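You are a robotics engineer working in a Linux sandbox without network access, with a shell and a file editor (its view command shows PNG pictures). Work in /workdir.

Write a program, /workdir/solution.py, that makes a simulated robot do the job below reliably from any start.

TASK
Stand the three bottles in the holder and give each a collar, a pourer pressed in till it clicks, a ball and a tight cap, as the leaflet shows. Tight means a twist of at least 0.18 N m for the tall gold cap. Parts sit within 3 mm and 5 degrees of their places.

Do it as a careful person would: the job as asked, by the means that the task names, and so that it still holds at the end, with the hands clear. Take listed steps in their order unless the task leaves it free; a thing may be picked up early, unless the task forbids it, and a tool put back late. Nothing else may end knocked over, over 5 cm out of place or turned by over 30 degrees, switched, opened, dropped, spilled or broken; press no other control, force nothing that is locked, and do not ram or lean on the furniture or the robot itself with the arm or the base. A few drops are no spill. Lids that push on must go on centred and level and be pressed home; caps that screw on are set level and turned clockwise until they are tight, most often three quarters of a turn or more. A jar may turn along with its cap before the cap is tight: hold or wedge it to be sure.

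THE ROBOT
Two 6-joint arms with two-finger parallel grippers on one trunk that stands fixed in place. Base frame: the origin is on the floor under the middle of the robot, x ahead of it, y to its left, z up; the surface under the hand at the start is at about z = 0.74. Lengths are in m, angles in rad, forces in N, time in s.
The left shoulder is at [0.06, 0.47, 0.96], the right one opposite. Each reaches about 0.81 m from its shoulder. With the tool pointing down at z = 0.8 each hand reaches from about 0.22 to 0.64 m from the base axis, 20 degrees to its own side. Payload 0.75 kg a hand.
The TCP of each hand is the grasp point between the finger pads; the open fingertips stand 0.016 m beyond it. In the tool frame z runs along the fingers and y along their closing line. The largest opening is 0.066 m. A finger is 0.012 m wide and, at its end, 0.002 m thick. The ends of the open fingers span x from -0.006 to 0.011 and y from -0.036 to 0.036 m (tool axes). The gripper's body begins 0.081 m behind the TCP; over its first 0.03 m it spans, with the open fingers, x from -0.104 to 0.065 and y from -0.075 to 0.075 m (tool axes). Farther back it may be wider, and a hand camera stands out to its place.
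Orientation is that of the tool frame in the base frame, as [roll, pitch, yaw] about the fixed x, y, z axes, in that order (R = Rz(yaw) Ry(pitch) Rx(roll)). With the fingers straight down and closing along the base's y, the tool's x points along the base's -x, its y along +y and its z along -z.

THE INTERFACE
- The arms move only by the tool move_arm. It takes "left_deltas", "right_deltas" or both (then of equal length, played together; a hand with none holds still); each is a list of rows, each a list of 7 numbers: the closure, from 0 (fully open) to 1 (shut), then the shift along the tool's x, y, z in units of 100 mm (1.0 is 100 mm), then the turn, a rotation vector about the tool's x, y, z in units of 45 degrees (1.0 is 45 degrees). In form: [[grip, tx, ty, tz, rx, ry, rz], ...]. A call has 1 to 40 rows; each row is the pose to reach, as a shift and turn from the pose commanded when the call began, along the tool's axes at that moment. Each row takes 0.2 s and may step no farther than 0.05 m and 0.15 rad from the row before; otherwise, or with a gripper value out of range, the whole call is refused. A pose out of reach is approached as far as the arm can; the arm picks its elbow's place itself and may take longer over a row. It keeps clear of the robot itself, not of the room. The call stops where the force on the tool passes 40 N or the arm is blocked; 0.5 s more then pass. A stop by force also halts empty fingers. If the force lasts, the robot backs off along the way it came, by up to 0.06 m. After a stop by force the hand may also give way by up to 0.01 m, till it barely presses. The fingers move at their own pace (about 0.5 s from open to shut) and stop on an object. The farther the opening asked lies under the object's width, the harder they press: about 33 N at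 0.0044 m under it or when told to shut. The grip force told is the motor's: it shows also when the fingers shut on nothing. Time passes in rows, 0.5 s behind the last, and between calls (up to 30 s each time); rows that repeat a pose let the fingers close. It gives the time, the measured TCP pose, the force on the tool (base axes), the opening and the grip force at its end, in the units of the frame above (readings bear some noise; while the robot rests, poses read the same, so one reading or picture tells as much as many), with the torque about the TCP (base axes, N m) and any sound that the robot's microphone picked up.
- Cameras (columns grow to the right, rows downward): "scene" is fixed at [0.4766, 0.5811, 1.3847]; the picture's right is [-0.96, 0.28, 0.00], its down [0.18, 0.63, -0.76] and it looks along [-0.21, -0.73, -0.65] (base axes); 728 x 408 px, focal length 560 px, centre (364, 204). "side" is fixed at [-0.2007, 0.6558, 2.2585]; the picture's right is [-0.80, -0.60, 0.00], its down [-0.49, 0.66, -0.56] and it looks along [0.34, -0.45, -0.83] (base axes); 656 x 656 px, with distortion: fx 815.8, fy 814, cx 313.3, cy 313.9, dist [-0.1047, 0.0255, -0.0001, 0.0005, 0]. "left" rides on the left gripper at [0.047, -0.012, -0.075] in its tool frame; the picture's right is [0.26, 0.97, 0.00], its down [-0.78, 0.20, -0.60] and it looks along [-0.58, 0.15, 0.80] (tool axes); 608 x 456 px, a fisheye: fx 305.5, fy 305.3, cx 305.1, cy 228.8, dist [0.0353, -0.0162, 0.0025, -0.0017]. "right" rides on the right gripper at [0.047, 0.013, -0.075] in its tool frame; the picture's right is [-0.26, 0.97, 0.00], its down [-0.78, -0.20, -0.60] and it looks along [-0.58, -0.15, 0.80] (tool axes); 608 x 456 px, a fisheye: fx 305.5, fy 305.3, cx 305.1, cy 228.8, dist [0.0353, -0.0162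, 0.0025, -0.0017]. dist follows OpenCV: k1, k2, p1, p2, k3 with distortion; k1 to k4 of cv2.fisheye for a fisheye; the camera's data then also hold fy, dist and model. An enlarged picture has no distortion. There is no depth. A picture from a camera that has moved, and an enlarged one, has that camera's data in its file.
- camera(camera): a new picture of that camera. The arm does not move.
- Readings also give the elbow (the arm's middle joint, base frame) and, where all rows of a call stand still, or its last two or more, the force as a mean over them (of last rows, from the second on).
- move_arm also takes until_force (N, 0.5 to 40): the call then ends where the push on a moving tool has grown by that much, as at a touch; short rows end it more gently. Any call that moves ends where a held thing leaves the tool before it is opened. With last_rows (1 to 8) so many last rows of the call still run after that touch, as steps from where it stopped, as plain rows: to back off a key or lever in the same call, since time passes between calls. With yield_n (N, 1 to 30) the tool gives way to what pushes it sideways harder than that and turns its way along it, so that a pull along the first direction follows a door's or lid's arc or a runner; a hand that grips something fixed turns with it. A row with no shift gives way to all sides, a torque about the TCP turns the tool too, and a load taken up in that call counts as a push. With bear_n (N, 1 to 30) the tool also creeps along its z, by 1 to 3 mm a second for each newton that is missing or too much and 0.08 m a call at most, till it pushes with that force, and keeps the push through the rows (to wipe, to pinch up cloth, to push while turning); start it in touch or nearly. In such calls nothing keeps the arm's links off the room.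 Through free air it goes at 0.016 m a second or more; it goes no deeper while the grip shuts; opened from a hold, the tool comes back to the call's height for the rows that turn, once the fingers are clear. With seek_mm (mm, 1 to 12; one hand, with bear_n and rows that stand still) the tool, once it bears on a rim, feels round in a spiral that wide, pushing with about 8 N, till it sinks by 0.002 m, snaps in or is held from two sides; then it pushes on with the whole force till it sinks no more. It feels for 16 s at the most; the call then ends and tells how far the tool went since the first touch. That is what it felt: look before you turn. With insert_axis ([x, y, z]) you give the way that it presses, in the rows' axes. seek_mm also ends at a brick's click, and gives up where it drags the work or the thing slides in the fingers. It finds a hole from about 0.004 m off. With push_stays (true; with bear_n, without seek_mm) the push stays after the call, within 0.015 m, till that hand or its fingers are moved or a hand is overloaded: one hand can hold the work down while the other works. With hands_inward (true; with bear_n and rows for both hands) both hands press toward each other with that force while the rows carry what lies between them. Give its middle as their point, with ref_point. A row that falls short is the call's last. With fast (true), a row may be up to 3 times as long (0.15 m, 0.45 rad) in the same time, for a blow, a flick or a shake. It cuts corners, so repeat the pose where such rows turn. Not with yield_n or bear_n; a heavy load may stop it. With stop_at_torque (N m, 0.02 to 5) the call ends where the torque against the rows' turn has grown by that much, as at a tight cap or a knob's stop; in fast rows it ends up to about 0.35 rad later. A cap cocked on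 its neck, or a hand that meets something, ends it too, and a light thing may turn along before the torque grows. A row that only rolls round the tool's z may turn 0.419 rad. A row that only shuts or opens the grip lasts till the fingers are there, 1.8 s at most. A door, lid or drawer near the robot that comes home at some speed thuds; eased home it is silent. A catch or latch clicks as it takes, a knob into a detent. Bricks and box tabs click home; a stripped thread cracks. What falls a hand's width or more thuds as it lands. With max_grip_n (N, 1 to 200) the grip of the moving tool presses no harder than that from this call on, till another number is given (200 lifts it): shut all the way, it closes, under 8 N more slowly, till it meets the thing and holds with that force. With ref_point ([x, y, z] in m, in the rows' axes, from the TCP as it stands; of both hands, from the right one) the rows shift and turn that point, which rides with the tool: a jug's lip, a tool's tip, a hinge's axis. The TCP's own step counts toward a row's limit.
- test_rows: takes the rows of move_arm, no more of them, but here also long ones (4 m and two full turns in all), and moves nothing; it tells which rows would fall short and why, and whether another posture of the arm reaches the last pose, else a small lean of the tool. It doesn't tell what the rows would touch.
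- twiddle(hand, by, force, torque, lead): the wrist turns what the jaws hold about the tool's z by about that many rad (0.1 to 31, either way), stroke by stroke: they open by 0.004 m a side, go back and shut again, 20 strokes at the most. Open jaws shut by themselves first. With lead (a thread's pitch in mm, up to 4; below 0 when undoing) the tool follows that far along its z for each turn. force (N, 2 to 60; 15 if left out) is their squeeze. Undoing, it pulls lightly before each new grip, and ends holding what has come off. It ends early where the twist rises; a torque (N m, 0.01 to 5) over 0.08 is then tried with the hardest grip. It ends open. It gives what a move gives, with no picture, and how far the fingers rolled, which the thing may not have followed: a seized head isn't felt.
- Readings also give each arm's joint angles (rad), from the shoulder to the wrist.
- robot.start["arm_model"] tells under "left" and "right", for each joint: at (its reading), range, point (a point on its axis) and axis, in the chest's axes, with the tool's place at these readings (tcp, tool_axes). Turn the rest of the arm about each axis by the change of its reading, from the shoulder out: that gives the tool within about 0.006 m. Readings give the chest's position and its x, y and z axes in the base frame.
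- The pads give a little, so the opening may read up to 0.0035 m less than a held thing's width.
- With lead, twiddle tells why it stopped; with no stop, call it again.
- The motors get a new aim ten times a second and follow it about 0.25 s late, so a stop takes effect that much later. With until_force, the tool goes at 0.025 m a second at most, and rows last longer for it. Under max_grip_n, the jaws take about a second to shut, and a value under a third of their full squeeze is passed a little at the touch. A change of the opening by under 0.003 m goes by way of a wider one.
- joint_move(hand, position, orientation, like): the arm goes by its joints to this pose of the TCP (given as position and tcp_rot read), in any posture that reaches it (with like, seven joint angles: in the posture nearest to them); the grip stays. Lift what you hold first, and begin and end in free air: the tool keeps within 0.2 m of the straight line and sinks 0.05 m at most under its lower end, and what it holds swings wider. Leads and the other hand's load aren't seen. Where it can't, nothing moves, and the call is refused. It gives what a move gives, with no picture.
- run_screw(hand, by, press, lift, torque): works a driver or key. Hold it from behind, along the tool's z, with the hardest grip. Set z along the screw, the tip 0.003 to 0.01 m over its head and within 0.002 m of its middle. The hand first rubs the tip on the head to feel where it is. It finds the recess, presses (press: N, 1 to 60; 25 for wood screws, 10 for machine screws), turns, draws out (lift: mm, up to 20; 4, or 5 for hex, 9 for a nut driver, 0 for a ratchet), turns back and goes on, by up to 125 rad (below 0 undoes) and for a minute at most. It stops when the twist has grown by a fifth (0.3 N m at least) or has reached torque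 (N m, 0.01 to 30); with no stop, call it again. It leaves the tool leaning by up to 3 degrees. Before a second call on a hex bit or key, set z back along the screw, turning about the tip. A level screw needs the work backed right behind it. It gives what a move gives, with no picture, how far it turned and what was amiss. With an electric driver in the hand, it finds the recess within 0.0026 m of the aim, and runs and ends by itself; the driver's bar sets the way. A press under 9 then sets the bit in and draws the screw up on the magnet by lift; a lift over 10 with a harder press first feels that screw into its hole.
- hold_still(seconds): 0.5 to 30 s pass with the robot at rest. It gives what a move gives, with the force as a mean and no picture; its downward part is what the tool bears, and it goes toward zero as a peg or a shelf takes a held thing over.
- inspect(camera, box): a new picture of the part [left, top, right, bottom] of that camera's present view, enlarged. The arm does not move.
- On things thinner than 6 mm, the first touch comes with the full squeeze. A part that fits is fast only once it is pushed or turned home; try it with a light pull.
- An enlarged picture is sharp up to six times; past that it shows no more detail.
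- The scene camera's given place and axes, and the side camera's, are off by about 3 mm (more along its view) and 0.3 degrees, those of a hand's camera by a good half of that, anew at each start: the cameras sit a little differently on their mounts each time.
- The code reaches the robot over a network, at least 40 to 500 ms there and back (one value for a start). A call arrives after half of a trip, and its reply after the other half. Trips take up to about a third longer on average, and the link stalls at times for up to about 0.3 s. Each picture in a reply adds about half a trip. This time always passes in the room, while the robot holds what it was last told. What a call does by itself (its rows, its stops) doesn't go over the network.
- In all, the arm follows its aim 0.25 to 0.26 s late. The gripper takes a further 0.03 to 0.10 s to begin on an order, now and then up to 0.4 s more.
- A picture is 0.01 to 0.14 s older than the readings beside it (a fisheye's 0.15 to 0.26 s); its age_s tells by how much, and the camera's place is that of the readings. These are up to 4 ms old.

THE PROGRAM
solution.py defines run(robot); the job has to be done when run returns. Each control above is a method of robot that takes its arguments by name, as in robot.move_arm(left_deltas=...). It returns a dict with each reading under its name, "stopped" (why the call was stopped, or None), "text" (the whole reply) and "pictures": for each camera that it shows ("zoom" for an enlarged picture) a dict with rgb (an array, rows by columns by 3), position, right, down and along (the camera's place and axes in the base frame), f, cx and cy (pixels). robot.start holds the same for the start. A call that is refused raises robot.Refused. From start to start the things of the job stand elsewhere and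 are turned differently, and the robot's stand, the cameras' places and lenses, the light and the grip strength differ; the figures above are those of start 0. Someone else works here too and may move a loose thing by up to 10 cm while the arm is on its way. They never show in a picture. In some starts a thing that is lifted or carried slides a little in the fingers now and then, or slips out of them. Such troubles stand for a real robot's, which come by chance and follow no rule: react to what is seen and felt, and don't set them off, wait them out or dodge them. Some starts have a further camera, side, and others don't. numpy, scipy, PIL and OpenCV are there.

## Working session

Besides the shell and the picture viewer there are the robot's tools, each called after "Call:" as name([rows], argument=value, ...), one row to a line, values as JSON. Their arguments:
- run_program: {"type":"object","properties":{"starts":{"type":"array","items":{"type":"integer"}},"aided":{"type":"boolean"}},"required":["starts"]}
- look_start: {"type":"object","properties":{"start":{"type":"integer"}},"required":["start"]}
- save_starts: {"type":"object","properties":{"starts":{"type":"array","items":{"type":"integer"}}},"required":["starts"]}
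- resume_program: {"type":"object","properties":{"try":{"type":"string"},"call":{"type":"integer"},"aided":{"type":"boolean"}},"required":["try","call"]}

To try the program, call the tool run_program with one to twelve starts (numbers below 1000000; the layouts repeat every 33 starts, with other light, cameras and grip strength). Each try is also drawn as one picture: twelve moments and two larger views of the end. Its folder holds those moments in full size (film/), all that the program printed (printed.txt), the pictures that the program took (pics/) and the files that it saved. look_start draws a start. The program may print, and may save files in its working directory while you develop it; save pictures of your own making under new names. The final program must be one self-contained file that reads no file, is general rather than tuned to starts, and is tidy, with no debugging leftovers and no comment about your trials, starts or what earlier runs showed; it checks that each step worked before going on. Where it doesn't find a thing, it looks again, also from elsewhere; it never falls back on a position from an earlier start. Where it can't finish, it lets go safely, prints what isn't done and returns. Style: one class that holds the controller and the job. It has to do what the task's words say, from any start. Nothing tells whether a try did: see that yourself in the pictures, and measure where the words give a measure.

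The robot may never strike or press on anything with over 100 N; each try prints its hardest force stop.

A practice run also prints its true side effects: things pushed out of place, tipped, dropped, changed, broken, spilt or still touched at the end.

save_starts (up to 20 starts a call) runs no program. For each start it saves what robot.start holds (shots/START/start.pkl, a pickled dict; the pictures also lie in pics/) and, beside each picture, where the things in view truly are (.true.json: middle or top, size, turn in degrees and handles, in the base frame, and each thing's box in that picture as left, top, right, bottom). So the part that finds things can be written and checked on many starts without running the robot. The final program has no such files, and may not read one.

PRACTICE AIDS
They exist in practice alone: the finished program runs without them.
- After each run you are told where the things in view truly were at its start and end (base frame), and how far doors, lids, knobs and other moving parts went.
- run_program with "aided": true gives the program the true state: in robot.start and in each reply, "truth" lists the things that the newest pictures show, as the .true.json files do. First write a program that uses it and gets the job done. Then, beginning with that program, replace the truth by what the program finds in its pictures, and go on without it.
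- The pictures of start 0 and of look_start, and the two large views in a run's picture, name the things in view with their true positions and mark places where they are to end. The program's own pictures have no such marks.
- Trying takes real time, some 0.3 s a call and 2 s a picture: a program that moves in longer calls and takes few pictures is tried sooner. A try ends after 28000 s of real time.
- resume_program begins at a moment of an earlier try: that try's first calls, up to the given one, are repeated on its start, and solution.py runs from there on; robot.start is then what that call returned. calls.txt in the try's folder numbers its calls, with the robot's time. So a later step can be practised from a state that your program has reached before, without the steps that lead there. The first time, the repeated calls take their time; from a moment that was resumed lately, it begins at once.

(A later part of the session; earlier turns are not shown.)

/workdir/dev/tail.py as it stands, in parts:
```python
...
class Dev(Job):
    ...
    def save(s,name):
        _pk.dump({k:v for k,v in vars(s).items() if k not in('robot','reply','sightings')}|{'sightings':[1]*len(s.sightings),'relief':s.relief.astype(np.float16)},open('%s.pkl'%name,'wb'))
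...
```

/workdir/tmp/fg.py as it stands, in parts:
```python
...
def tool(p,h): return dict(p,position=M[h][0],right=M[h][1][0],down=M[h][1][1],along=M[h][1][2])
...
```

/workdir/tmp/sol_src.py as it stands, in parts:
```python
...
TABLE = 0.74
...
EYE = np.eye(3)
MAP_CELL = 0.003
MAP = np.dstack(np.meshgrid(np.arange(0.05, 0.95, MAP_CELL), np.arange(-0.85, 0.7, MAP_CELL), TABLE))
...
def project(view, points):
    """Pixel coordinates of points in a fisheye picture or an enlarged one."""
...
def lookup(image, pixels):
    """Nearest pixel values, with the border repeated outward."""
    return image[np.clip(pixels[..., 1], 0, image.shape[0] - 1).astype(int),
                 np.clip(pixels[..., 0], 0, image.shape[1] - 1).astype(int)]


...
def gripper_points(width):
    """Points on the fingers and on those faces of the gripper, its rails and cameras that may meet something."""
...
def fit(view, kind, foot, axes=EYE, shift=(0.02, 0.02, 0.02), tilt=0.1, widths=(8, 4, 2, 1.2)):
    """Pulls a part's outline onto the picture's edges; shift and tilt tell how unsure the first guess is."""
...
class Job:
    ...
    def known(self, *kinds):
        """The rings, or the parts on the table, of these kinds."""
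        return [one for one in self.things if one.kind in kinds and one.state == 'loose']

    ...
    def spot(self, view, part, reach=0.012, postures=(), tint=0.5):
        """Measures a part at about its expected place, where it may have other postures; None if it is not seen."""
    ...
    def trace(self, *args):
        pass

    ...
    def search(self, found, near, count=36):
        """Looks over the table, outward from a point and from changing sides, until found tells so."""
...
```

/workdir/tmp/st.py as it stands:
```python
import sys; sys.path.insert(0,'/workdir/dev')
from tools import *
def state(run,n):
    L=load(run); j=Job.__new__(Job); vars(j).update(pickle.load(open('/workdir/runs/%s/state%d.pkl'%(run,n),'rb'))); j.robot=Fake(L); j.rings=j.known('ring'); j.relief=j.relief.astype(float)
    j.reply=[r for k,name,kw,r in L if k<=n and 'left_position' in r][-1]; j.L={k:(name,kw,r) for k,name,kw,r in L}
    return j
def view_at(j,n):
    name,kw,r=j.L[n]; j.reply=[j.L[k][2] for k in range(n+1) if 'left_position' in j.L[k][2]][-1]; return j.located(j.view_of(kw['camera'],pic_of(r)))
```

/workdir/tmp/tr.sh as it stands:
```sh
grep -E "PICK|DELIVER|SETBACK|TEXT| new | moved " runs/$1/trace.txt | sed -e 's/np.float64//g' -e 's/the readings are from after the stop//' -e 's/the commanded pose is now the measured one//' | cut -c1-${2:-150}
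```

```bash
cd /workdir; export OMP_NUM_THREADS=1; cat > tmp/a.py <<'E'
from st import *
j=state('034_start102',238); ims=[]
t=np.arange(-.2,.2,.001); G=np.dstack(np.meshgrid(.63+t,-.629-t,TABLE))
v=view_at(j,244); P=v.tcp+gripper_points(.025)@v.tool.T
for n in (244,277):
    w=view_at(j,n); im=cv2.remap(w.image,project(w,G).astype(np.float32)-.5,None,1).astype(np.uint8); ims.append(im)
ims.append(np.dstack([(lookup(j.relief,(G[...,:2]-MAP[0,0,:2])/MAP_CELL)*900).astype(np.uint8)]*3).copy())
for im in ims:
    for p in P: cv2.circle(im,(int((p[0]-.43)*1e3),int((-.429-p[1])*1e3)),2,(255,0,0),-1)
for n in (240,244,275,277):
    w=view_at(j,n); b=[x for x in j.known('ball') if x.foot[1]<-.6][0]; s=j.spot(w,b); f=fit(w,'ball',s.foot,EYE,(.02,)*3,.01,(3,2,1.2)); print(n,s.foot,f.foot,f.score,w.tcp)
ims.append(cv2.resize(view_at(j,244).image[130:230,240:360].astype(np.uint8),None,fx=4,fy=4))
save(ims,4)
E
cd tmp; python a.py
```

```text
240 [ 0.63  -0.629  0.74 ] [ 0.63  -0.629  0.741] 0.4647693069629895 [ 0.623 -0.625  0.789]
244 [ 0.631 -0.629  0.74 ] [ 0.632 -0.627  0.746] 0.3547519876052003 [ 0.628 -0.629  0.765]
275 [ 0.632 -0.628  0.744] [ 0.632 -0.628  0.744] 0.5471835771007011 [ 0.631 -0.629  0.788]
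277 [ 0.632 -0.628  0.744] [ 0.632 -0.629  0.744] 0.47663952358233413 [ 0.634 -0.63   0.766]
```

View /workdir/tmp/m1.png

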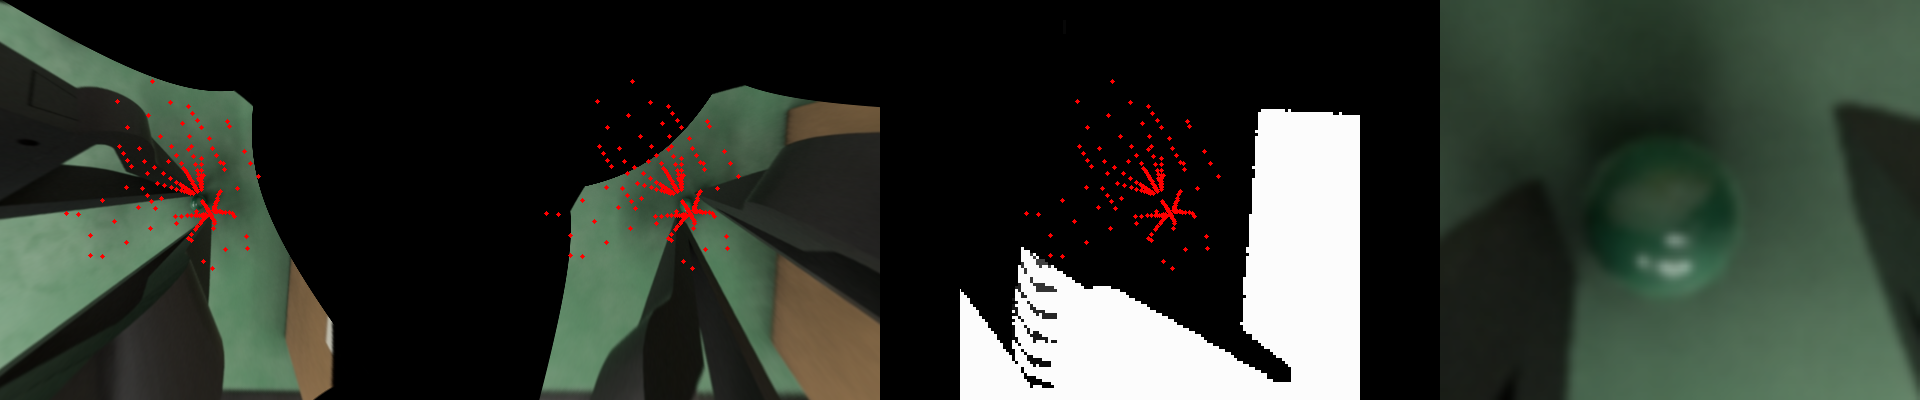

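```bash
cd /workdir; sh tmp/tr.sh 034_start110 140 | sed -e 's/  */ /g' | grep -v "SETBACK the right arm" | grep -B1 -A4 "left the tool" | cut -c1-130; grep -B3 "SETBACK a bottle is not between" runs/034_start110/trace.txt | grep spot;  grep -h -B3 "left the tool" runs/0{24,25,29,33}_start1[45]/trace.txt | grep -E "TEXT|route|DELIV" | cut -c1-120
```

```text
636 1188/1478 DELIVER right bottle ring [ 0.362 -0.099 0.746] az -150
637 1189/1479 TEXT move_arm stopped in row 1 (right hand): the held thing left the tool; 
643 1199/1493 new bottle [ 0.386 -0.306 0.74 ] [0. 0. 1.] 0.6617903723120265
692 1369/1664 PICK right bottle [ 0.386 -0.306 0.74 ] [0. 0. 1.] lean 0.0 az 50 cost 1.3 ring [ 0.362 -0.099 0.746] [0. 0. 1.]
700 1387/1682 DELIVER right bottle ring [ 0.362 -0.099 0.746] az 90
710 1405/1709 SETBACK a bottle did not go in
--
799 1554/1951 DELIVER right bottle ring [ 0.362 -0.099 0.746] az -40
800 1557/1955 TEXT move_arm stopped in row 12 (right hand): the held thing left the tool; 
806 1566/1968 new bottle [ 0.435 -0.235 0.74 ] [0. 0. 1.] 0.42269267214096823
855 1725/2143 PICK right cap [ 0.425 -0.123 0.74 ] [0. 0. 1.] lean -0.35 az 20 cost 7.0 cap [ 0.47 -0.388 0.74 ] [0. 0. 1.]
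867 1759/2173 DELIVER right cap cap [ 0.47 -0.388 0.74 ] az -20
875 1775/2197 PICK right bottle [ 0.435 -0.235 0.74 ] [0. 0. 1.] lean 0.0 az 10 cost 2.5 ring [ 0.362 -0.099 0.746] [0. 0. 1.]
--
902 1819/2257 DELIVER right bottle ring [ 0.362 -0.099 0.746] az -110
903 1821/2261 TEXT move_arm stopped in row 9 (right hand): the held thing left the tool; 
909 1829/2277 new bottle [ 0.432 -0.112 0.769] [-0.013 -1. 0. ] 0.5589140126783938
909 1829/2277 new ball [ 0.386 -0.101 0.74 ] [0. 0. 1.] 0.5340221849651888
909 1829/2291 PICK right bottle [ 0.432 -0.112 0.769] [-0.013 -1. 0. ] lean 0.7 az 90 cost 25.7 bottle [ 0.344 -0.304 0.74 ] [0. 0
917 1866/2319 DELIVER right bottle bottle [ 0.344 -0.304 0.74 ] az 0
--
934 1894/2355 DELIVER right bottle ring [ 0.362 -0.099 0.746] az -80
935 1896/2358 TEXT move_arm stopped in row 7 (right hand): the held thing left the tool; 
941 1905/2375 new bottle [ 0.343 -0.306 0.74 ] [0. 0. 1.] 0.6038250501841252
941 1905/2376 PICK right bottle [ 0.343 -0.306 0.74 ] [0. 0. 1.] lean 0.0 az 50 cost 3.8 ring [ 0.362 -0.099 0.746] [0. 0. 1.]
948 1922/2395 DELIVER right bottle ring [ 0.362 -0.099 0.746] az -150
957 1940/2419 SETBACK a bottle did not go in
879 1782/2207 spot bottle [ 0.435 -0.235  0.741] d [-1.8  0.3  3.3] score 0.27 share 0.95 col 0.40
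884 1790/2219 spot bottle [ 0.435 -0.235  0.742] d [ 0.7 -0.1  2.3] score 0.25 share 0.94 col 0.42
28 86/138 DELIVER right bottle ring [ 0.412 -0.192  0.746] az 60
28 86/138  route right [ 0.483 -0.228  0.934] cost 0.33 h 0.946 via [0. 0.] gap 20 slack 0.35 dips 0 11 rows 0.0s
29 89/141 TEXT move_arm stopped in row 11 (right hand): the held thing left the tool; the commanded pose is now the meas
47 102/174 TEXT move_arm stopped in row 2 (left hand): the held thing left the tool; the commanded pose is now the measu
127 331/486 DELIVER left bottle bottle [0.554 0.242 0.74 ] az -80
127 331/486  route left [0.553 0.249 0.86 ] cost 0.25 h 0.872 via [0.06 0.06] gap 18 slack 0.52 dips 0 18 rows 0.0s
128 333/488 TEXT move_arm stopped in row 9 (left hand): the held thing left the tool; the commanded pose is now the measgrep: runs/024_start1[45]/trace.txt: No such file or directory
```

```bash
cd /workdir; cat > tmp/sc.py <<'E'
import re,glob,sys,numpy as np,collections
D=collections.defaultdict(list)
for f in sorted(sum((glob.glob('/workdir/runs/%s*/trace.txt'%a) for a in sys.argv[1:]),[])):
    ph=None
    for l in open(f):
        w=l.split()
        if ' PICK ' in l: ph='pick'; kind=w[4]; k=0
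        elif 'DELIVER' in l: ph='put '+w[4]; k=0
        elif 'strokes' in l: ph='turn'; kind='cap'; k=0
        elif 'SETBACK' in l: ph=None
        elif ph and len(w)>3 and w[2] in('spot','held'):
            if ph[:3]!='put' and w[3]!=kind: continue
            k+=1; g=lambda n: float((re.search(n+r' (\S+)',l) or [0,1])[1])
            if k<4: D[ph,w[2],w[3],k].append((g('score'),g('share'),g(' col'),f.split('/')[-2][9:]+':'+w[0]))
for k,v in sorted(D.items()):
    s=sorted(v); print(*k,len(v),'score',[x[0] for x in s[:4]],s[0][3],'med',s[len(s)//2][0],'share',sorted(x[1] for x in v)[:2],'col',sorted(x[2] for x in v)[:3])
E
python tmp/sc.py 034 031
```

```text
pick spot ball 1 52 score [0.08, 0.43, 0.45, 0.46] 104:288 med 0.65 share [0.79, 0.81] col [0.97, 0.98, 0.98]
pick spot ball 2 48 score [0.41, 0.43, 0.43, 0.47] 102:244 med 0.57 share [0.9, 1.0] col [0.47, 0.74, 0.77]
pick spot bottle 1 59 score [0.37, 0.38, 0.38, 0.49] 110:882 med 0.61 share [0.35, 0.84] col [0.45, 0.46, 0.46]
pick spot bottle 2 59 score [0.25, 0.27, 0.3, 0.36] 110:884 med 0.56 share [0.55, 0.8] col [0.4, 0.42, 0.42]
pick spot cap 1 40 score [0.06, 0.56, 0.59, 0.64] 115:288 med 0.72 share [1.0, 1.0] col [0.0, 0.85, 0.85]
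pick spot cap 2 40 score [0.66, 0.67, 0.68, 0.69] 100:24 med 0.77 share [0.84, 0.86] col [0.85, 0.87, 0.89]
pick spot collar 1 45 score [0.56, 0.57, 0.59, 0.6] 114:127 med 0.69 share [1.0, 1.0] col [0.16, 0.18, 0.2]
pick spot collar 2 39 score [0.54, 0.58, 0.59, 0.6] 45:155 med 0.68 share [1.0, 1.0] col [0.15, 0.16, 0.26]
pick spot pourer 1 43 score [0.07, 0.59, 0.62, 0.64] 104:227 med 0.69 share [1.0, 1.0] col [0.02, 0.42, 0.43]
pick spot pourer 2 41 score [0.2, 0.5, 0.54, 0.56] 104:227 med 0.66 share [1.0, 1.0] col [0.24, 0.42, 0.46]
pick spot pourer 3 1 score [0.17] 104:227 med 0.17 share [1.0] col [0.77]
put ball held ball 1 47 score [0.41, 0.5, 0.51, 0.51] 45:303 med 0.63 share [0.48, 0.5] col [1.0, 1.0, 1.0]
put ball spot ball 3 38 score [0.38, 0.44, 0.45, 0.48] 45:333 med 0.58 share [0.9, 1.0] col [0.79, 0.8, 0.86]
put ball spot pourer 2 38 score [0.5, 0.51, 0.58, 0.58] 45:286 med 0.7 share [0.83, 0.9] col [0.62, 0.63, 0.63]
put bottle held bottle 1 77 score [0.37, 0.38, 0.38, 0.39] 109:67 med 0.59 share [0.63, 0.74] col [1.0, 1.0, 1.0]
put bottle spot ring 2 66 score [0.62, 0.64, 0.65, 0.65] 110:400 med 0.75 share [0.43, 0.53] col [0.47, 0.68, 0.74]
put cap held cap 1 39 score [0.63, 0.67, 0.69, 0.69] 45:423 med 0.78 share [0.65, 0.66] col [1.0, 1.0, 1.0]
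put cap spot pourer 2 36 score [0.61, 0.63, 0.64, 0.66] 107:460 med 0.73 share [0.93, 0.94] col [0.51, 0.57, 0.61]
put collar held collar 1 39 score [0.61, 0.62, 0.63, 0.64] 113:144 med 0.75 share [0.88, 0.88] col [1.0, 1.0, 1.0]
put collar spot bottle 2 39 score [0.61, 0.62, 0.63, 0.63] 100:124 med 0.72 share [0.82, 0.88] col [0.46, 0.49, 0.5]
put pourer held pourer 1 40 score [0.54, 0.55, 0.55, 0.55] 45:225 med 0.62 share [0.73, 0.74] col [1.0, 1.0, 1.0]
put pourer spot bottle 2 39 score [0.59, 0.6, 0.6, 0.61] 102:165 med 0.67 share [0.9, 0.92] col [0.25, 0.28, 0.28]
turn spot cap 1 36 score [0.74, 0.75, 0.76, 0.76] 112:448 med 0.8 share [1.0, 1.0] col [0.89, 0.89, 0.89]
turn spot cap 2 36 score [0.68, 0.71, 0.73, 0.74] 45:509 med 0.77 share [1.0, 1.0] col [0.92, 0.93, 0.93]
turn spot cap 3 36 score [0.73, 0.74, 0.74, 0.74] 120:485 med 0.79 share [1.0, 1.0] col [0.88, 0.88, 0.89]
```

```bash
cd /workdir && ls && wc -l src/*.py && cat src/e_work.py
```

```text
bak
dev
pics
runs
shots
solution.py
src
start0
tmp
  368 src/a_head.py
  131 src/b_see.py
  170 src/c_job.py
  302 src/d_move.py
  458 src/e_work.py
    4 src/z_run.py
 1433 total

    def full_holder(self):
        return [thing('bottle', ring.foot) for ring in self.rings]

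    def free_spot(self, part, costs, ring):
        """A clear spot on the mat that suits the grips with these costs, and from which the part can reach a ring.

        A fallen part is stood up there by a quarter turn; if no grip allows that, it is laid down so that one will.
        """
        room = cv2.distanceTransform((self.relief == 0).astype(np.uint8), cv2.DIST_L2, 3) * MAP_CELL
        for other, end in product(self.obstacles(part), (0, 0.5, 1)):
            berth = RADIUS[other.kind] + 0.5 * HEIGHT[part.kind] * (other.axis[2] < 0.9)
            room = np.minimum(room, apart(MAP, other.foot + end * HEIGHT[other.kind] * other.axis) - berth)
        standing, headings, options = thing(part.kind, part.foot), AZIMUTHS[::6] if part.axis[2] < 0.9 else [], []
        onward = matching(self.place_costs(standing, ring), standing, ring)
        for point in product(np.linspace(0.26, 0.554, 8), np.linspace(-0.43, 0.242, 17), [TABLE]):
            standing, *lying = rested(part.kind, np.array(point), headings, np.pi / 2)[:len(headings) + 1]
            for spot in (standing, *lying):
                spare = lookup(room, (shell(spot)[:, :2] - MAP[0, 0, :2]) / MAP_CELL).min()
                if spare < 0.012:
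                    break
                there = self.place_costs(part, spot) + 40 * max(0.05 - spare, 0)
                if spot is standing:
                    upright = there = there + (self.pick_costs(spot, self.full_holder()) + onward).min()
                else:
                    there += (there + matching(upright, spot, standing)).min() + 5
                options.append((costs + matching(there, part, spot), spot))
        return min(options, key=lambda option: option[0].min(), default=(costs + np.inf, None))

    def next_move(self, kind):
        """Chooses a part and its goal; returns them with the costs of each hand and grip.

        Fallen parts come first, and so do those that the bottles would shut in; both go to a free spot.
        """
        rings = [ring for ring in self.rings if len(ring.stack) == ORDER.index(kind)]
        for part in self.known(*ORDER):
            ring = min(rings, key=lambda ring: apart(ring.foot, part.foot))
            shut_in = (kind == 'bottle' != part.kind and apart(ring.foot, part.foot) < 0.12
                       and self.pick_costs(part, self.full_holder()).min() > self.pick_costs(part).min() + 5)
            if part.axis[2] < 0.9 or shut_in:
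                return (part, *self.free_spot(part, self.pick_costs(part), ring))
        parts = self.known(kind)
        picks = np.array([self.pick_costs(part) + [[0.5 * (hand != self.hand)] for hand in SIDE] for part in parts])
        costs = picks[:, None] + [matching(self.place_costs(parts[0], ring), parts[0], ring) for ring in rings]
        direct, relayed = costs.min((2, 3)), picks.min((1, 2))[:, None] + 9
        least = np.minimum(direct, relayed).clip(None, 99)
        pairs = min((list(zip(some, others)) for some in permutations(range(len(parts)))
                     for others in permutations(range(len(rings)))), key=lambda pairs: sum(least[p] for p in pairs))
        i, j = min(pairs, key=lambda pair: least[pair])
        self.trace('plan', kind, least.round(1).tolist(), i, j)
        if direct[i, j] <= relayed[i, 0]:
            return parts[i], costs[i, j], rings[j]
        return (parts[i], *self.free_spot(parts[i], picks[i], rings[j]))

    def clearing_move(self, part):
        """The move that takes a neighbour away from a part that cannot be gripped; a bare bottle may leave its ring."""
        rings, point = self.rings, self.grip_point(part, part)
        movable = self.known(*ORDER) + [ring.stack[0] for ring in rings if len(ring.stack) == 1]
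        for other in sorted(movable, key=lambda other: apart(other.foot, point) - 0.6 * HEIGHT[other.kind]):
            if other is not part and apart(other.foot, point) < 0.6 * HEIGHT[other.kind] + 0.05:
                ring = min(rings, key=lambda ring: apart(ring.foot, other.foot))
                costs, spot = self.free_spot(other, self.pick_costs(other), ring)
                if np.isfinite(costs.min()) and apart(spot.foot, other.foot) > 0.05:
                    if other.state == 'fitted':
                        ring.stack.pop().state = 'loose'
                    return other, costs, spot
        return None

    def plan_delivery(self, hand, load):
        """The tool axes for setting a load down; one that keeps missing its goal goes to the mat, for a new grip."""
        side, load.tries = list(SIDE).index(hand), load.tries + 1
        held = np.full((2, len(GRIPS)), np.inf)
        held[side, load.grip] = 0
        costs = self.place_costs(load.part, load.goal)
        if load.tries % 4 == 0 or np.isinf((held + matching(costs, load.part, load.goal)).min()):
            ring = min(self.rings, key=lambda ring: apart(ring.foot, load.goal.foot))
            load.goal = self.free_spot(load.part, held, ring)[1] or load.goal
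            costs = self.place_costs(load.part, load.goal)
        tool = GRIPS[np.argmax(costs[side] == matching(costs, load.part, load.goal)[side, load.grip])]
        if load.kind == 'ball':
            load.foot, load.axis = load.foot + RADIUS['ball'] * (load.axis - tool[2]), tool[2]
        return swing(tool @ load.axis, load.goal.axis) @ tool

    def stroke_range(self, ring):
        """The hand and lean that can turn a ring's cap farthest in one stroke, with the first and last azimuth."""
        options, steps = [], np.linspace(2.9, -2.9, 59)
        for hand, lean in product(SIDE, LEANS[:5]):
            azimuths = heading(ring.foot - SHOULDER[hand]) + steps
            tools = attitude(azimuths, lean)
            tcps = ring.foot + (RELEASE['cap'] + GRIP_HEIGHT['cap']) * UP - tools @ PINCH
            slack, gaps, dips = self.hazards(hand, tcps, tools, 0.05, self.obstacles(ring, *ring.stack))
            blocked = steps[(slack < 0.03) | (gaps < 0.004) | (dips > 3)]
            reach = min([2.9, *(blocked[blocked >= 0] - 0.1)]), max([-2.9, *(blocked[blocked <= 0] + 0.1)])
            options.append((reach[0] - reach[1] - 3 * lean, hand, lean, *(azimuths[29] + np.array(reach))))
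        self.trace('strokes', max(options))
        return max(options)[1:]

    # Finding

    def survey(self):
        """Looks over the table with both hands, calibrates them and lists what stands there."""
        for hand, arm in self.arms.items():
            if arm.command is None:
                self.jump(hand, PARKING[hand], attitude(0, 0))
        views = []
        for hand, poses in LOOKOUTS.items():
            for *tcp, azimuth, lean in poses:
                self.travel(hand, np.array(tcp), attitude(azimuth, lean))
                views.append(self.look(hand))
        groups = sorted(self.interpret(views), key=lambda group: -sum(sight.score for sight in group.sights))
        for group in groups:
            self.trace('group', group.kind, group.foot, len(group.sights), group.sights[0].score)
            crowded = any(apart(part.foot, group.foot) < 0.8 * (RADIUS[part.kind] + RADIUS[group.kind])
                          for part in self.known(*ORDER))
            if group.kind == 'ring' or len(self.known(group.kind)) < 3 and not crowded:
                self.things.append(thing(group.kind, group.foot))
        self.relief[:] = 0.28
        for view in views:
            self.carve(self.located(view))

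    def holder_found(self):
        """Whether three rings have been seen in a row; any others are then struck off."""
        for first, middle, last in permutations(self.known('ring'), 3):
            if (not self.rings and apart(first.foot + last.foot, 2 * middle.foot) < 0.016
                    and abs(apart(first.foot, last.foot) - 2 * RING_PITCH) < 0.012):
                self.rings = [first, middle, last]
                self.things = [one for one in self.things if one.kind != 'ring'] + self.rings
        return bool(self.rings)

    def overlook(self, point, turn):
        """Looks down on a point of the table with the nearer hand, turned aside by an angle."""
        hand = min(SIDE, key=lambda hand: apart(point, SHOULDER[hand]) - 0.1 * (hand == self.hand))
        tools = attitude(heading(point - SHOULDER[hand]) + turn, np.linspace(-0.35, 0.35, 5))
        tcp = np.clip(point + 0.05 * tools[2, :, 0], [0.28, -0.7, TABLE + 0.24], [0.52, 0.5, TABLE + 0.24])
        tcps = self.within_reach(hand, tcp, tools)
        choice = np.argmax(self.hazards(hand, tcps, tools, OPENING, [])[0].clip(None, 0.01))
        self.arms[hand].width = OPENING
        self.travel(hand, tcps[choice], tools[choice])
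        view = self.look(hand)
        self.note(view)
        self.carve(view)

    def search(self, found, near, count=36):
        """Looks over the table, outward from a point and from changing sides, until found tells so."""
        points = [np.array([x, y, TABLE]) for x in (0.28, 0.45, 0.62) for y in np.linspace(-0.62, 0.4, 7)]
        points = [near] * 3 + sorted(points, key=lambda point: apart(point, near))
        for number, point in enumerate((2 * points)[:count]):
            if not found():
                self.overlook(point, (0, 1.5, -1.5)[(number + number // len(points)) % 3])
        return found()

    # Working

    def lose(self, part, near=None):
        """Strikes a part off the list, so that it is looked for anew."""
        part.state, self.last_seen = 'lost', part.foot if near is None else near

    def over_plate(self, point):
        first, middle, last = (ring.foot for ring in self.rings[:3])
        return all(abs((point - middle) @ spin(2, heading(last - first)))[:2] < np.array(PLATE_SIZE) / 2 + 0.003)

    def hover(self, hand, part, tool, clearance):
        """Opens the fingers just above a part and finds it anew from there."""
        self.arms[hand].width = min(part.width + clearance, OPENING)
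        part.tried.append(tool)
        self.travel(hand, self.grip_point(part, part) + headroom(part) * UP - tool @ PINCH, tool)
        view, points = self.look(hand), shell(part)
        below = np.r_[points.mean(0)[:2], points[:, 2].min()]
        postures = rested(part.kind, below, heading(part.axis) + np.array([0, np.pi])) if part.kind != 'bottle' else []
        seen = self.spot(view, part, 0.012, [other for other in postures if other.axis @ part.axis < 0.99])
        if not seen and part.state == 'loose':
            self.lose(part)
        self.note(view)
        if not seen:
            raise Setback('a %s is not where it was' % part.kind)
        if part.kind == 'ball':
            seen.level = TABLE + PLATE / 2
            seen.level = TABLE + PLATE * (seen.on_mat < 0.4 or self.over_plate(self.foot_of(sighting(view, seen))))
        found = thing(part.kind, self.foot_of(sighting(view, seen), 0.001), seen.rest)
        if part.state == 'loose' and (apart(found.foot, part.foot) > 0.01 or found.axis @ part.axis < 0.99):
            vars(part).update(vars(found), tried=part.tried)
            raise Setback('a %s has moved' % part.kind)
        part.foot, part.axis = found.foot, found.axis
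        self.chart(view, part)
        for ring in self.rings:
            beside = not ring.stack and apart(ring.foot, part.foot) < 0.06 and self.spot(view, ring, 0.006)
            if beside:
                ring.foot = np.r_[(part.foot + beside.foot - seen.foot)[:2], ring.foot[2]]

    def close_in(self, hand, part, tool):
        """Brings the open fingers down round a part, measures it between them and centres them on it."""
        point = self.grip_point(part, part)
        rise = self.place_of(hand, PINCH)[2] - point[2]
        self.settle(hand, PINCH, point + rise * UP, tool, 0.002, 0.004)
        self.follow(hand, [(point + left * UP - tool @ PINCH, tool) for left in (rise - 0.008, rise / 2, 0.007, 0.004)])
        view = self.look(hand)
        seen = self.spot(view, part, 0.004, tint=0)
        if not seen or apart(self.grip_point(part, seen), point) > 0.006:
            raise Setback('a %s is not between the fingers' % part.kind)
        part.foot, part.axis = self.foot_of(sighting(view, seen), 0.002), seen.rest
        leeway = 0.0012 if HEIGHT[part.kind] < 0.03 else 0.002
        self.settle(hand, PINCH, self.grip_point(part, part), tool, 0.0012, leeway)

    def sweep(self, ball, ring, other):
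        """Rolls a ball out of the waist between two rings, where no grip fits, with the shut fingertips."""
        waist = heading(other.foot - ring.foot)
        angles = waist + np.sign(wrapped(heading(ball.foot - ring.foot) - waist)) * np.linspace(-0.5, 0.6, 23)
        points, options = spin(2, angles) @ [RING_PITCH / 2, 0, 0.013], []
        for hand, turn, lean in product(SIDE, (-1, 1), (0, 0.15, -0.15)):
            tools = attitude(angles + turn * np.pi / 2, lean)
            slack, gaps, _ = self.hazards(hand, ring.foot + points - tools @ PINCH, tools, 0,
                                          self.obstacles(ball, ring, other))
            options.append((min(slack.min(), 10 * gaps.min(), 0.15) - 0.1 * abs(lean), hand, tools))
        _, hand, tools = max(options, key=lambda option: option[0])
        self.arms[hand].width = OPENING
        self.travel(hand, ring.foot + points[0] + 0.04 * UP - tools[0] @ PINCH, tools[0])
        view = self.look(hand)
        seen = self.spot(view, ring)
        points += self.foot_of(sighting(view, seen), 0.002) if seen else ring.foot
        self.set_grip(hand, 0.0005)
        for number in (0, 5):
            self.settle(hand, PINCH, points[number], tools[number], 0.001, 0.001)
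        for point, tool in zip(points[6:], tools[6:]):
            self.follow(hand, [(point - tool @ PINCH, tool)], push=0)
        self.trace('settle', hand, points[-1] - self.place_of(hand, PINCH))
        self.lose(ball, points[-1])
        raise Setback('a ball had to be rolled out from between the rings')

    def holds(self, hand, part):
        return abs(self.reply[hand + '_gripper_width'] - part.width + 0.001) < 0.0045

    def let_go(self, hand, part):
        self.press(hand, 0)
        self.set_grip(hand, min(part.width + 0.014, OPENING))
        self.arms[hand].load = None

    def pick(self, part, costs, goal):
        """Takes up a part for a goal with the cheapest grip, unless the first close view calls for a new plan."""
        if np.isinf(costs.min()):
            self.lose(part)
            raise Setback('no grip is found for a %s' % part.kind)
        side, grip = np.unravel_index(costs.argmin(), costs.shape)
        hand, tool, charted = list(SIDE)[side], GRIPS[grip], part.charted
        self.trace('PICK', hand, part.kind, part.foot, part.axis, 'lean', round(LEANS[grip // 36], 2), 'az', grip % 36 * 10, 'cost', costs.min().round(1), goal.kind, goal.foot, goal.axis)
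        self.hover(hand, part, tool, 0.012)
        tcp = self.grip_point(part, part) - tool @ PINCH
        _, gaps, dips = self.hazards(hand, tcp[None], tool[None], self.arms[hand].width, self.obstacles(part))
        if not charted and (dips[0] >= 8 or gaps[0] < 0):
            part.tried.pop()
            return
        self.close_in(hand, part, tool)
        self.set_grip(hand, 0, GRIP_FORCE[part.kind])
        if not self.holds(hand, part):
            self.lose(part)
            raise Setback('the fingers missed a %s' % part.kind)
        axis = part.axis @ tool
        self.arms[hand].load = Record(kind=part.kind, foot=PINCH - part.hold * axis, axis=axis, part=part, grip=grip,
                                      goal=goal, tries=0)
        part.state = 'held'
        self.rise(hand, 0.03)

    def deliver(self, hand):
        """Brings the part in a hand over its goal, lines it up by sight and sets it down."""
        load = self.arms[hand].load
        tool = self.plan_delivery(hand, load)
        kind, part, goal = load.kind, load.part, load.goal
        goal.tried.append(tool)
        self.trace('DELIVER', hand, kind, goal.kind, goal.foot, 'az', round(np.degrees(azimuth_of(tool))))
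        entry, release, base = (ENTRY[kind], RELEASE[kind], goal.foot) if goal.kind == 'ring' else (0.002, 0, goal.foot)
        above = base + (entry + 0.012) * UP - tool @ load.foot
        if goal.kind == 'ring':
            target = [goal, *goal.stack][(0, 1, 1, 3, 3)[ORDER.index(kind)]]
            self.travel(hand, self.vantage(hand, above, tool, target), tool)
            view = self.look(hand)
            seen = self.spot(view, target)
            if not seen or not load.seen:
                raise Setback('a %s is not seen together with its %s' % (kind, target.kind))
            base = base + self.foot_of(sighting(view, seen), 0.001 if goal.stack else 0.004) - target.foot
        else:
            self.travel(hand, above + 0.02 * UP, tool)
            self.look(hand)
        tool, start = swing(tool @ load.axis, goal.axis) @ tool, base + (entry + 0.005) * UP
        self.travel(hand, start + 0.001 * UP - tool @ load.foot, tool, 0)
        self.settle(hand, load.foot, start, tool, 0.0006 if goal.stack else 0.001)
        self.trace('true', base)
        left = self.lower(hand, load.foot, base[2] + release)
        if kind == 'pourer' and goal.stack and left < 0.009:
            left = 0 if self.click(hand) else np.inf
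        if left > 0.005:
            raise Setback('a %s did not go in' % kind)
        self.let_go(hand, part)
        part.foot, part.axis, goal.tried = goal.foot + release * UP, goal.axis, []
        rise = headroom(part) + (0.018 if kind == 'collar' else 0.003)
        vars(part).update(vars(thing(kind, part.foot, part.axis)))
        if goal.kind == 'ring':
            part.state = 'fitted'
            goal.stack.append(part)
        self.rise(hand, rise, 1)
        self.trace('true', base)
        if kind == 'ball' and goal.stack:
            self.check_ball(hand, goal)

    def click(self, hand):
        """Presses on a pourer, harder each time, until it is heard to snap in."""
        self.set_grip(hand, 0)
        for force in (6, 12, 18, 24):
            self.press(hand, force)
            if 'snap' in self.heard or 'click' in self.heard:
                return True
        return False

    def check_ball(self, hand, ring):
        ball = ring.stack[-1]
        ball.foot = ring.foot + SEAT['ball'] * UP
        seen = self.spot(self.look(hand), ball, 0.004)
        if not seen or seen.colour < COLOUR_SHARE['ball'] or apart(seen.foot, ball.foot) > 0.007:
            self.lose(ring.stack.pop())
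            raise Setback('a ball is not in its pourer')

    def turn_cap(self, hand, cap, lean, azimuths, tilts, push):
        """Carries the fingers round a cap, tilting its bottle to the side as given; returns the twist felt."""
        count = int(max(abs(azimuths[1] - azimuths[0]) / 0.13, abs(tilts[1] - tilts[0]) / 0.025)) + 2
        azimuths, tilts = np.linspace(*azimuths, count), np.linspace(*tilts, count)
        tips = rotation(np.outer(tilts, unit((cap.foot - SHOULDER[hand]) * [1, 1, 0])))
        base, tools = np.r_[cap.foot[:2], TABLE + PLATE], tips @ attitude(azimuths, lean)
        points = base + tips @ (middle_of(cap) - base) + np.outer(0.5 * RADIUS['bottle'] * tilts, UP)
        self.follow(hand, list(zip(points - tools @ PINCH, tools))[1:], 0, push)
        joints = self.joints(hand)
        twist = (STIFFNESS[5] * SIDE[hand] * (self.arms[hand].command - joints)[5]
                 - np.array(self.reply[hand + '_wrist_torque']) @ forward(hand, joints)[1][:, 2]) / 2
        self.trace('turn', hand, cap, azimuths[-1], tilts[-1], twist, push)
        return twist

    def regrip(self, hand, cap, lean, azimuths):
        """Takes a new hold of a cap, farther back, and bears on it."""
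        if not self.arms[hand].width:
            self.let_go(hand, cap)
        self.turn_cap(hand, cap, lean, azimuths, (0, 0), None)
        self.settle(hand, PINCH, middle_of(cap), attitude(azimuths[1], lean), 0.002)
        self.set_grip(hand, 0)
        if not self.holds(hand, cap):
            raise Setback('the fingers missed a cap')
        self.press(hand, 5)

    def wedge(self, hand, cap, lean, azimuth):
        """Tilts a bottle until it jams in its ring, turns the cap on and rights the bottle; returns the twist felt."""
        tilt, twists = 0, [0]
        try:
            while len(twists) < 20 and max(twists) < 1.4 * FIRM_TWIST and max(twists[:-6], default=0) < FIRM_TWIST:
                further = np.clip(tilt + 0.012 * (max(twists) < FIRM_TWIST), 0.14, 0.2)
                twists.append(self.turn_cap(hand, cap, lean, (azimuth, azimuth - 0.07), (tilt, further), 5))
                azimuth, tilt = azimuth - 0.07, further
        finally:
            self.turn_cap(hand, cap, lean, (azimuth, azimuth), (tilt, 0), 3)
        return max(twists)

    def tighten(self, ring):
        """Runs a cap down its thread, then wedges the bottle in its ring and turns on until the twist is firm."""
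        cap = ring.stack[-1]
        hand, lean, first, last = self.stroke_range(ring)
        middle = azimuth = (first + last) / 2
        self.hover(hand, cap, attitude(middle, lean), 0.018)
        self.close_in(hand, cap, attitude(middle, lean))
        seat = ring.foot[2] + SEAT['cap']
        left = THREAD_LENGTH if len(cap.tried) == 1 else min((cap.foot[2] - seat) / THREAD_LEAD + 3, THREAD_LENGTH)
        while left > 0:
            stroke = min(left, first - last)
            self.regrip(hand, cap, lean, (azimuth, last + stroke))
            cap.foot = np.r_[cap.foot[:2], max(cap.foot[2] - stroke * THREAD_LEAD, seat)]
            self.turn_cap(hand, cap, lean, (last + stroke, last), (0, 0), 7)
            azimuth, left = last, left - stroke
        start = min(first, middle + 0.6)
        self.regrip(hand, cap, lean, (azimuth, start))
        twist = self.wedge(hand, cap, lean, start)
        self.let_go(hand, cap)
        self.rise(hand, 0.042, 2)
        seen = self.spot(self.look(hand), cap)
        self.trace('true', ring.foot)
        if twist < FIRM_TWIST or not seen or apart(seen.foot, ring.foot) > 0.008 or seen.foot[2] > seat + 0.0045:
            raise Setback('a cap is not tight and straight yet')
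        cap.state = 'tight'

    def undone(self):
        """What the job still lacks."""
        if not self.rings:
            return ['the holder is not found']
        return (['place %d lacks its %s' % (number, ', '.join(ORDER[len(ring.stack):]))
                 for number, ring in enumerate(self.rings, 1) if len(ring.stack) < len(ORDER)]
                + ['a cap is not tight' for part in self.things if part.kind == 'cap' and part.state == 'fitted'])

    def advance(self):
        """Takes the job's next step; tells whether there was one that could be taken."""
        if not self.sightings:
            self.survey()
        if not self.rings:
            if not self.search(self.holder_found, np.array([0.4, 0, TABLE])):
                return False
            self.last_seen = self.rings[1].foot
        rings, self.heard = self.rings, ''
        slack = [ring for ring in rings if len(ring.stack) == len(ORDER) and ring.stack[-1].state != 'tight']
        caught = [(ball, ring, other) for ball in self.known('ball') for ring, other in permutations(rings, 2)
                  if apart(ball.foot, (ring.foot + other.foot) / 2) < 0.024 and not ring.stack + other.stack
                  and apart(ball.foot, ring.foot) < apart(ball.foot, other.foot)]
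        if self.arms[self.hand].load:
            self.deliver(self.hand)
        elif self.last_seen is not None:
            self.search(lambda: not self.missing(), self.last_seen, 24)
            self.last_seen = None
        elif caught:
            self.sweep(*caught[0])
        elif slack:
            self.tighten(slack[0])
        else:
            kind = ORDER[min(len(ring.stack) for ring in rings)]
            if not self.search(lambda: self.known(kind), rings[1].foot):
                return False
            part, costs, goal = self.next_move(kind)
            self.pick(*(np.isinf(costs.min()) and self.clearing_move(part) or (part, costs, goal)))
        return True

    def recover(self):
        """After a setback: gives up a part that is gone, lifts the hand clear and makes its command known again."""
        hand, arm = self.hand, self.arms[self.hand]
        tcp, tool = self.pose(hand)
        if arm.load and self.reply[hand + '_gripper_width'] < 0.005:
            self.lose(arm.load.part, (tcp + arm.load.part.foot) / 2)
            arm.load = None
        if not arm.load and not arm.width:
            self.press(hand, 0)
            self.set_grip(hand, min(self.reply[hand + '_gripper_width'] + 0.014, OPENING))
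        arm.drag *= 0.5
        self.rise(hand, min(0.04, TABLE + 0.28 - tcp[2]))
        if arm.stopped:
            self.jump(hand, *self.pose(hand))

    def withdraw(self):
        """Sets down what is still in the hand and parks the arm."""
        load = self.arms[self.hand].load
        if load:
            load.tries = 3
            self.deliver(self.hand)
        self.park()

    def run(self):
        setbacks, shaken, working = 0, False, True
        while (working or self.hand) and setbacks < 44:
            try:
                if shaken and self.hand:
                    self.recover()
                shaken = False
                working = working and setbacks < 40 and self.advance() and bool(self.undone())
                if not working:
                    self.withdraw()
            except (Setback, ValueError, self.robot.Refused) as setback:
                print('Trying again: %s.' % setback)
                self.trace('SETBACK', setback)
                setbacks, shaken = setbacks + 1, True
        print('Not done: %s.' % '; '.join(self.undone()) if self.undone() else 'All three bottles are finished.')
```

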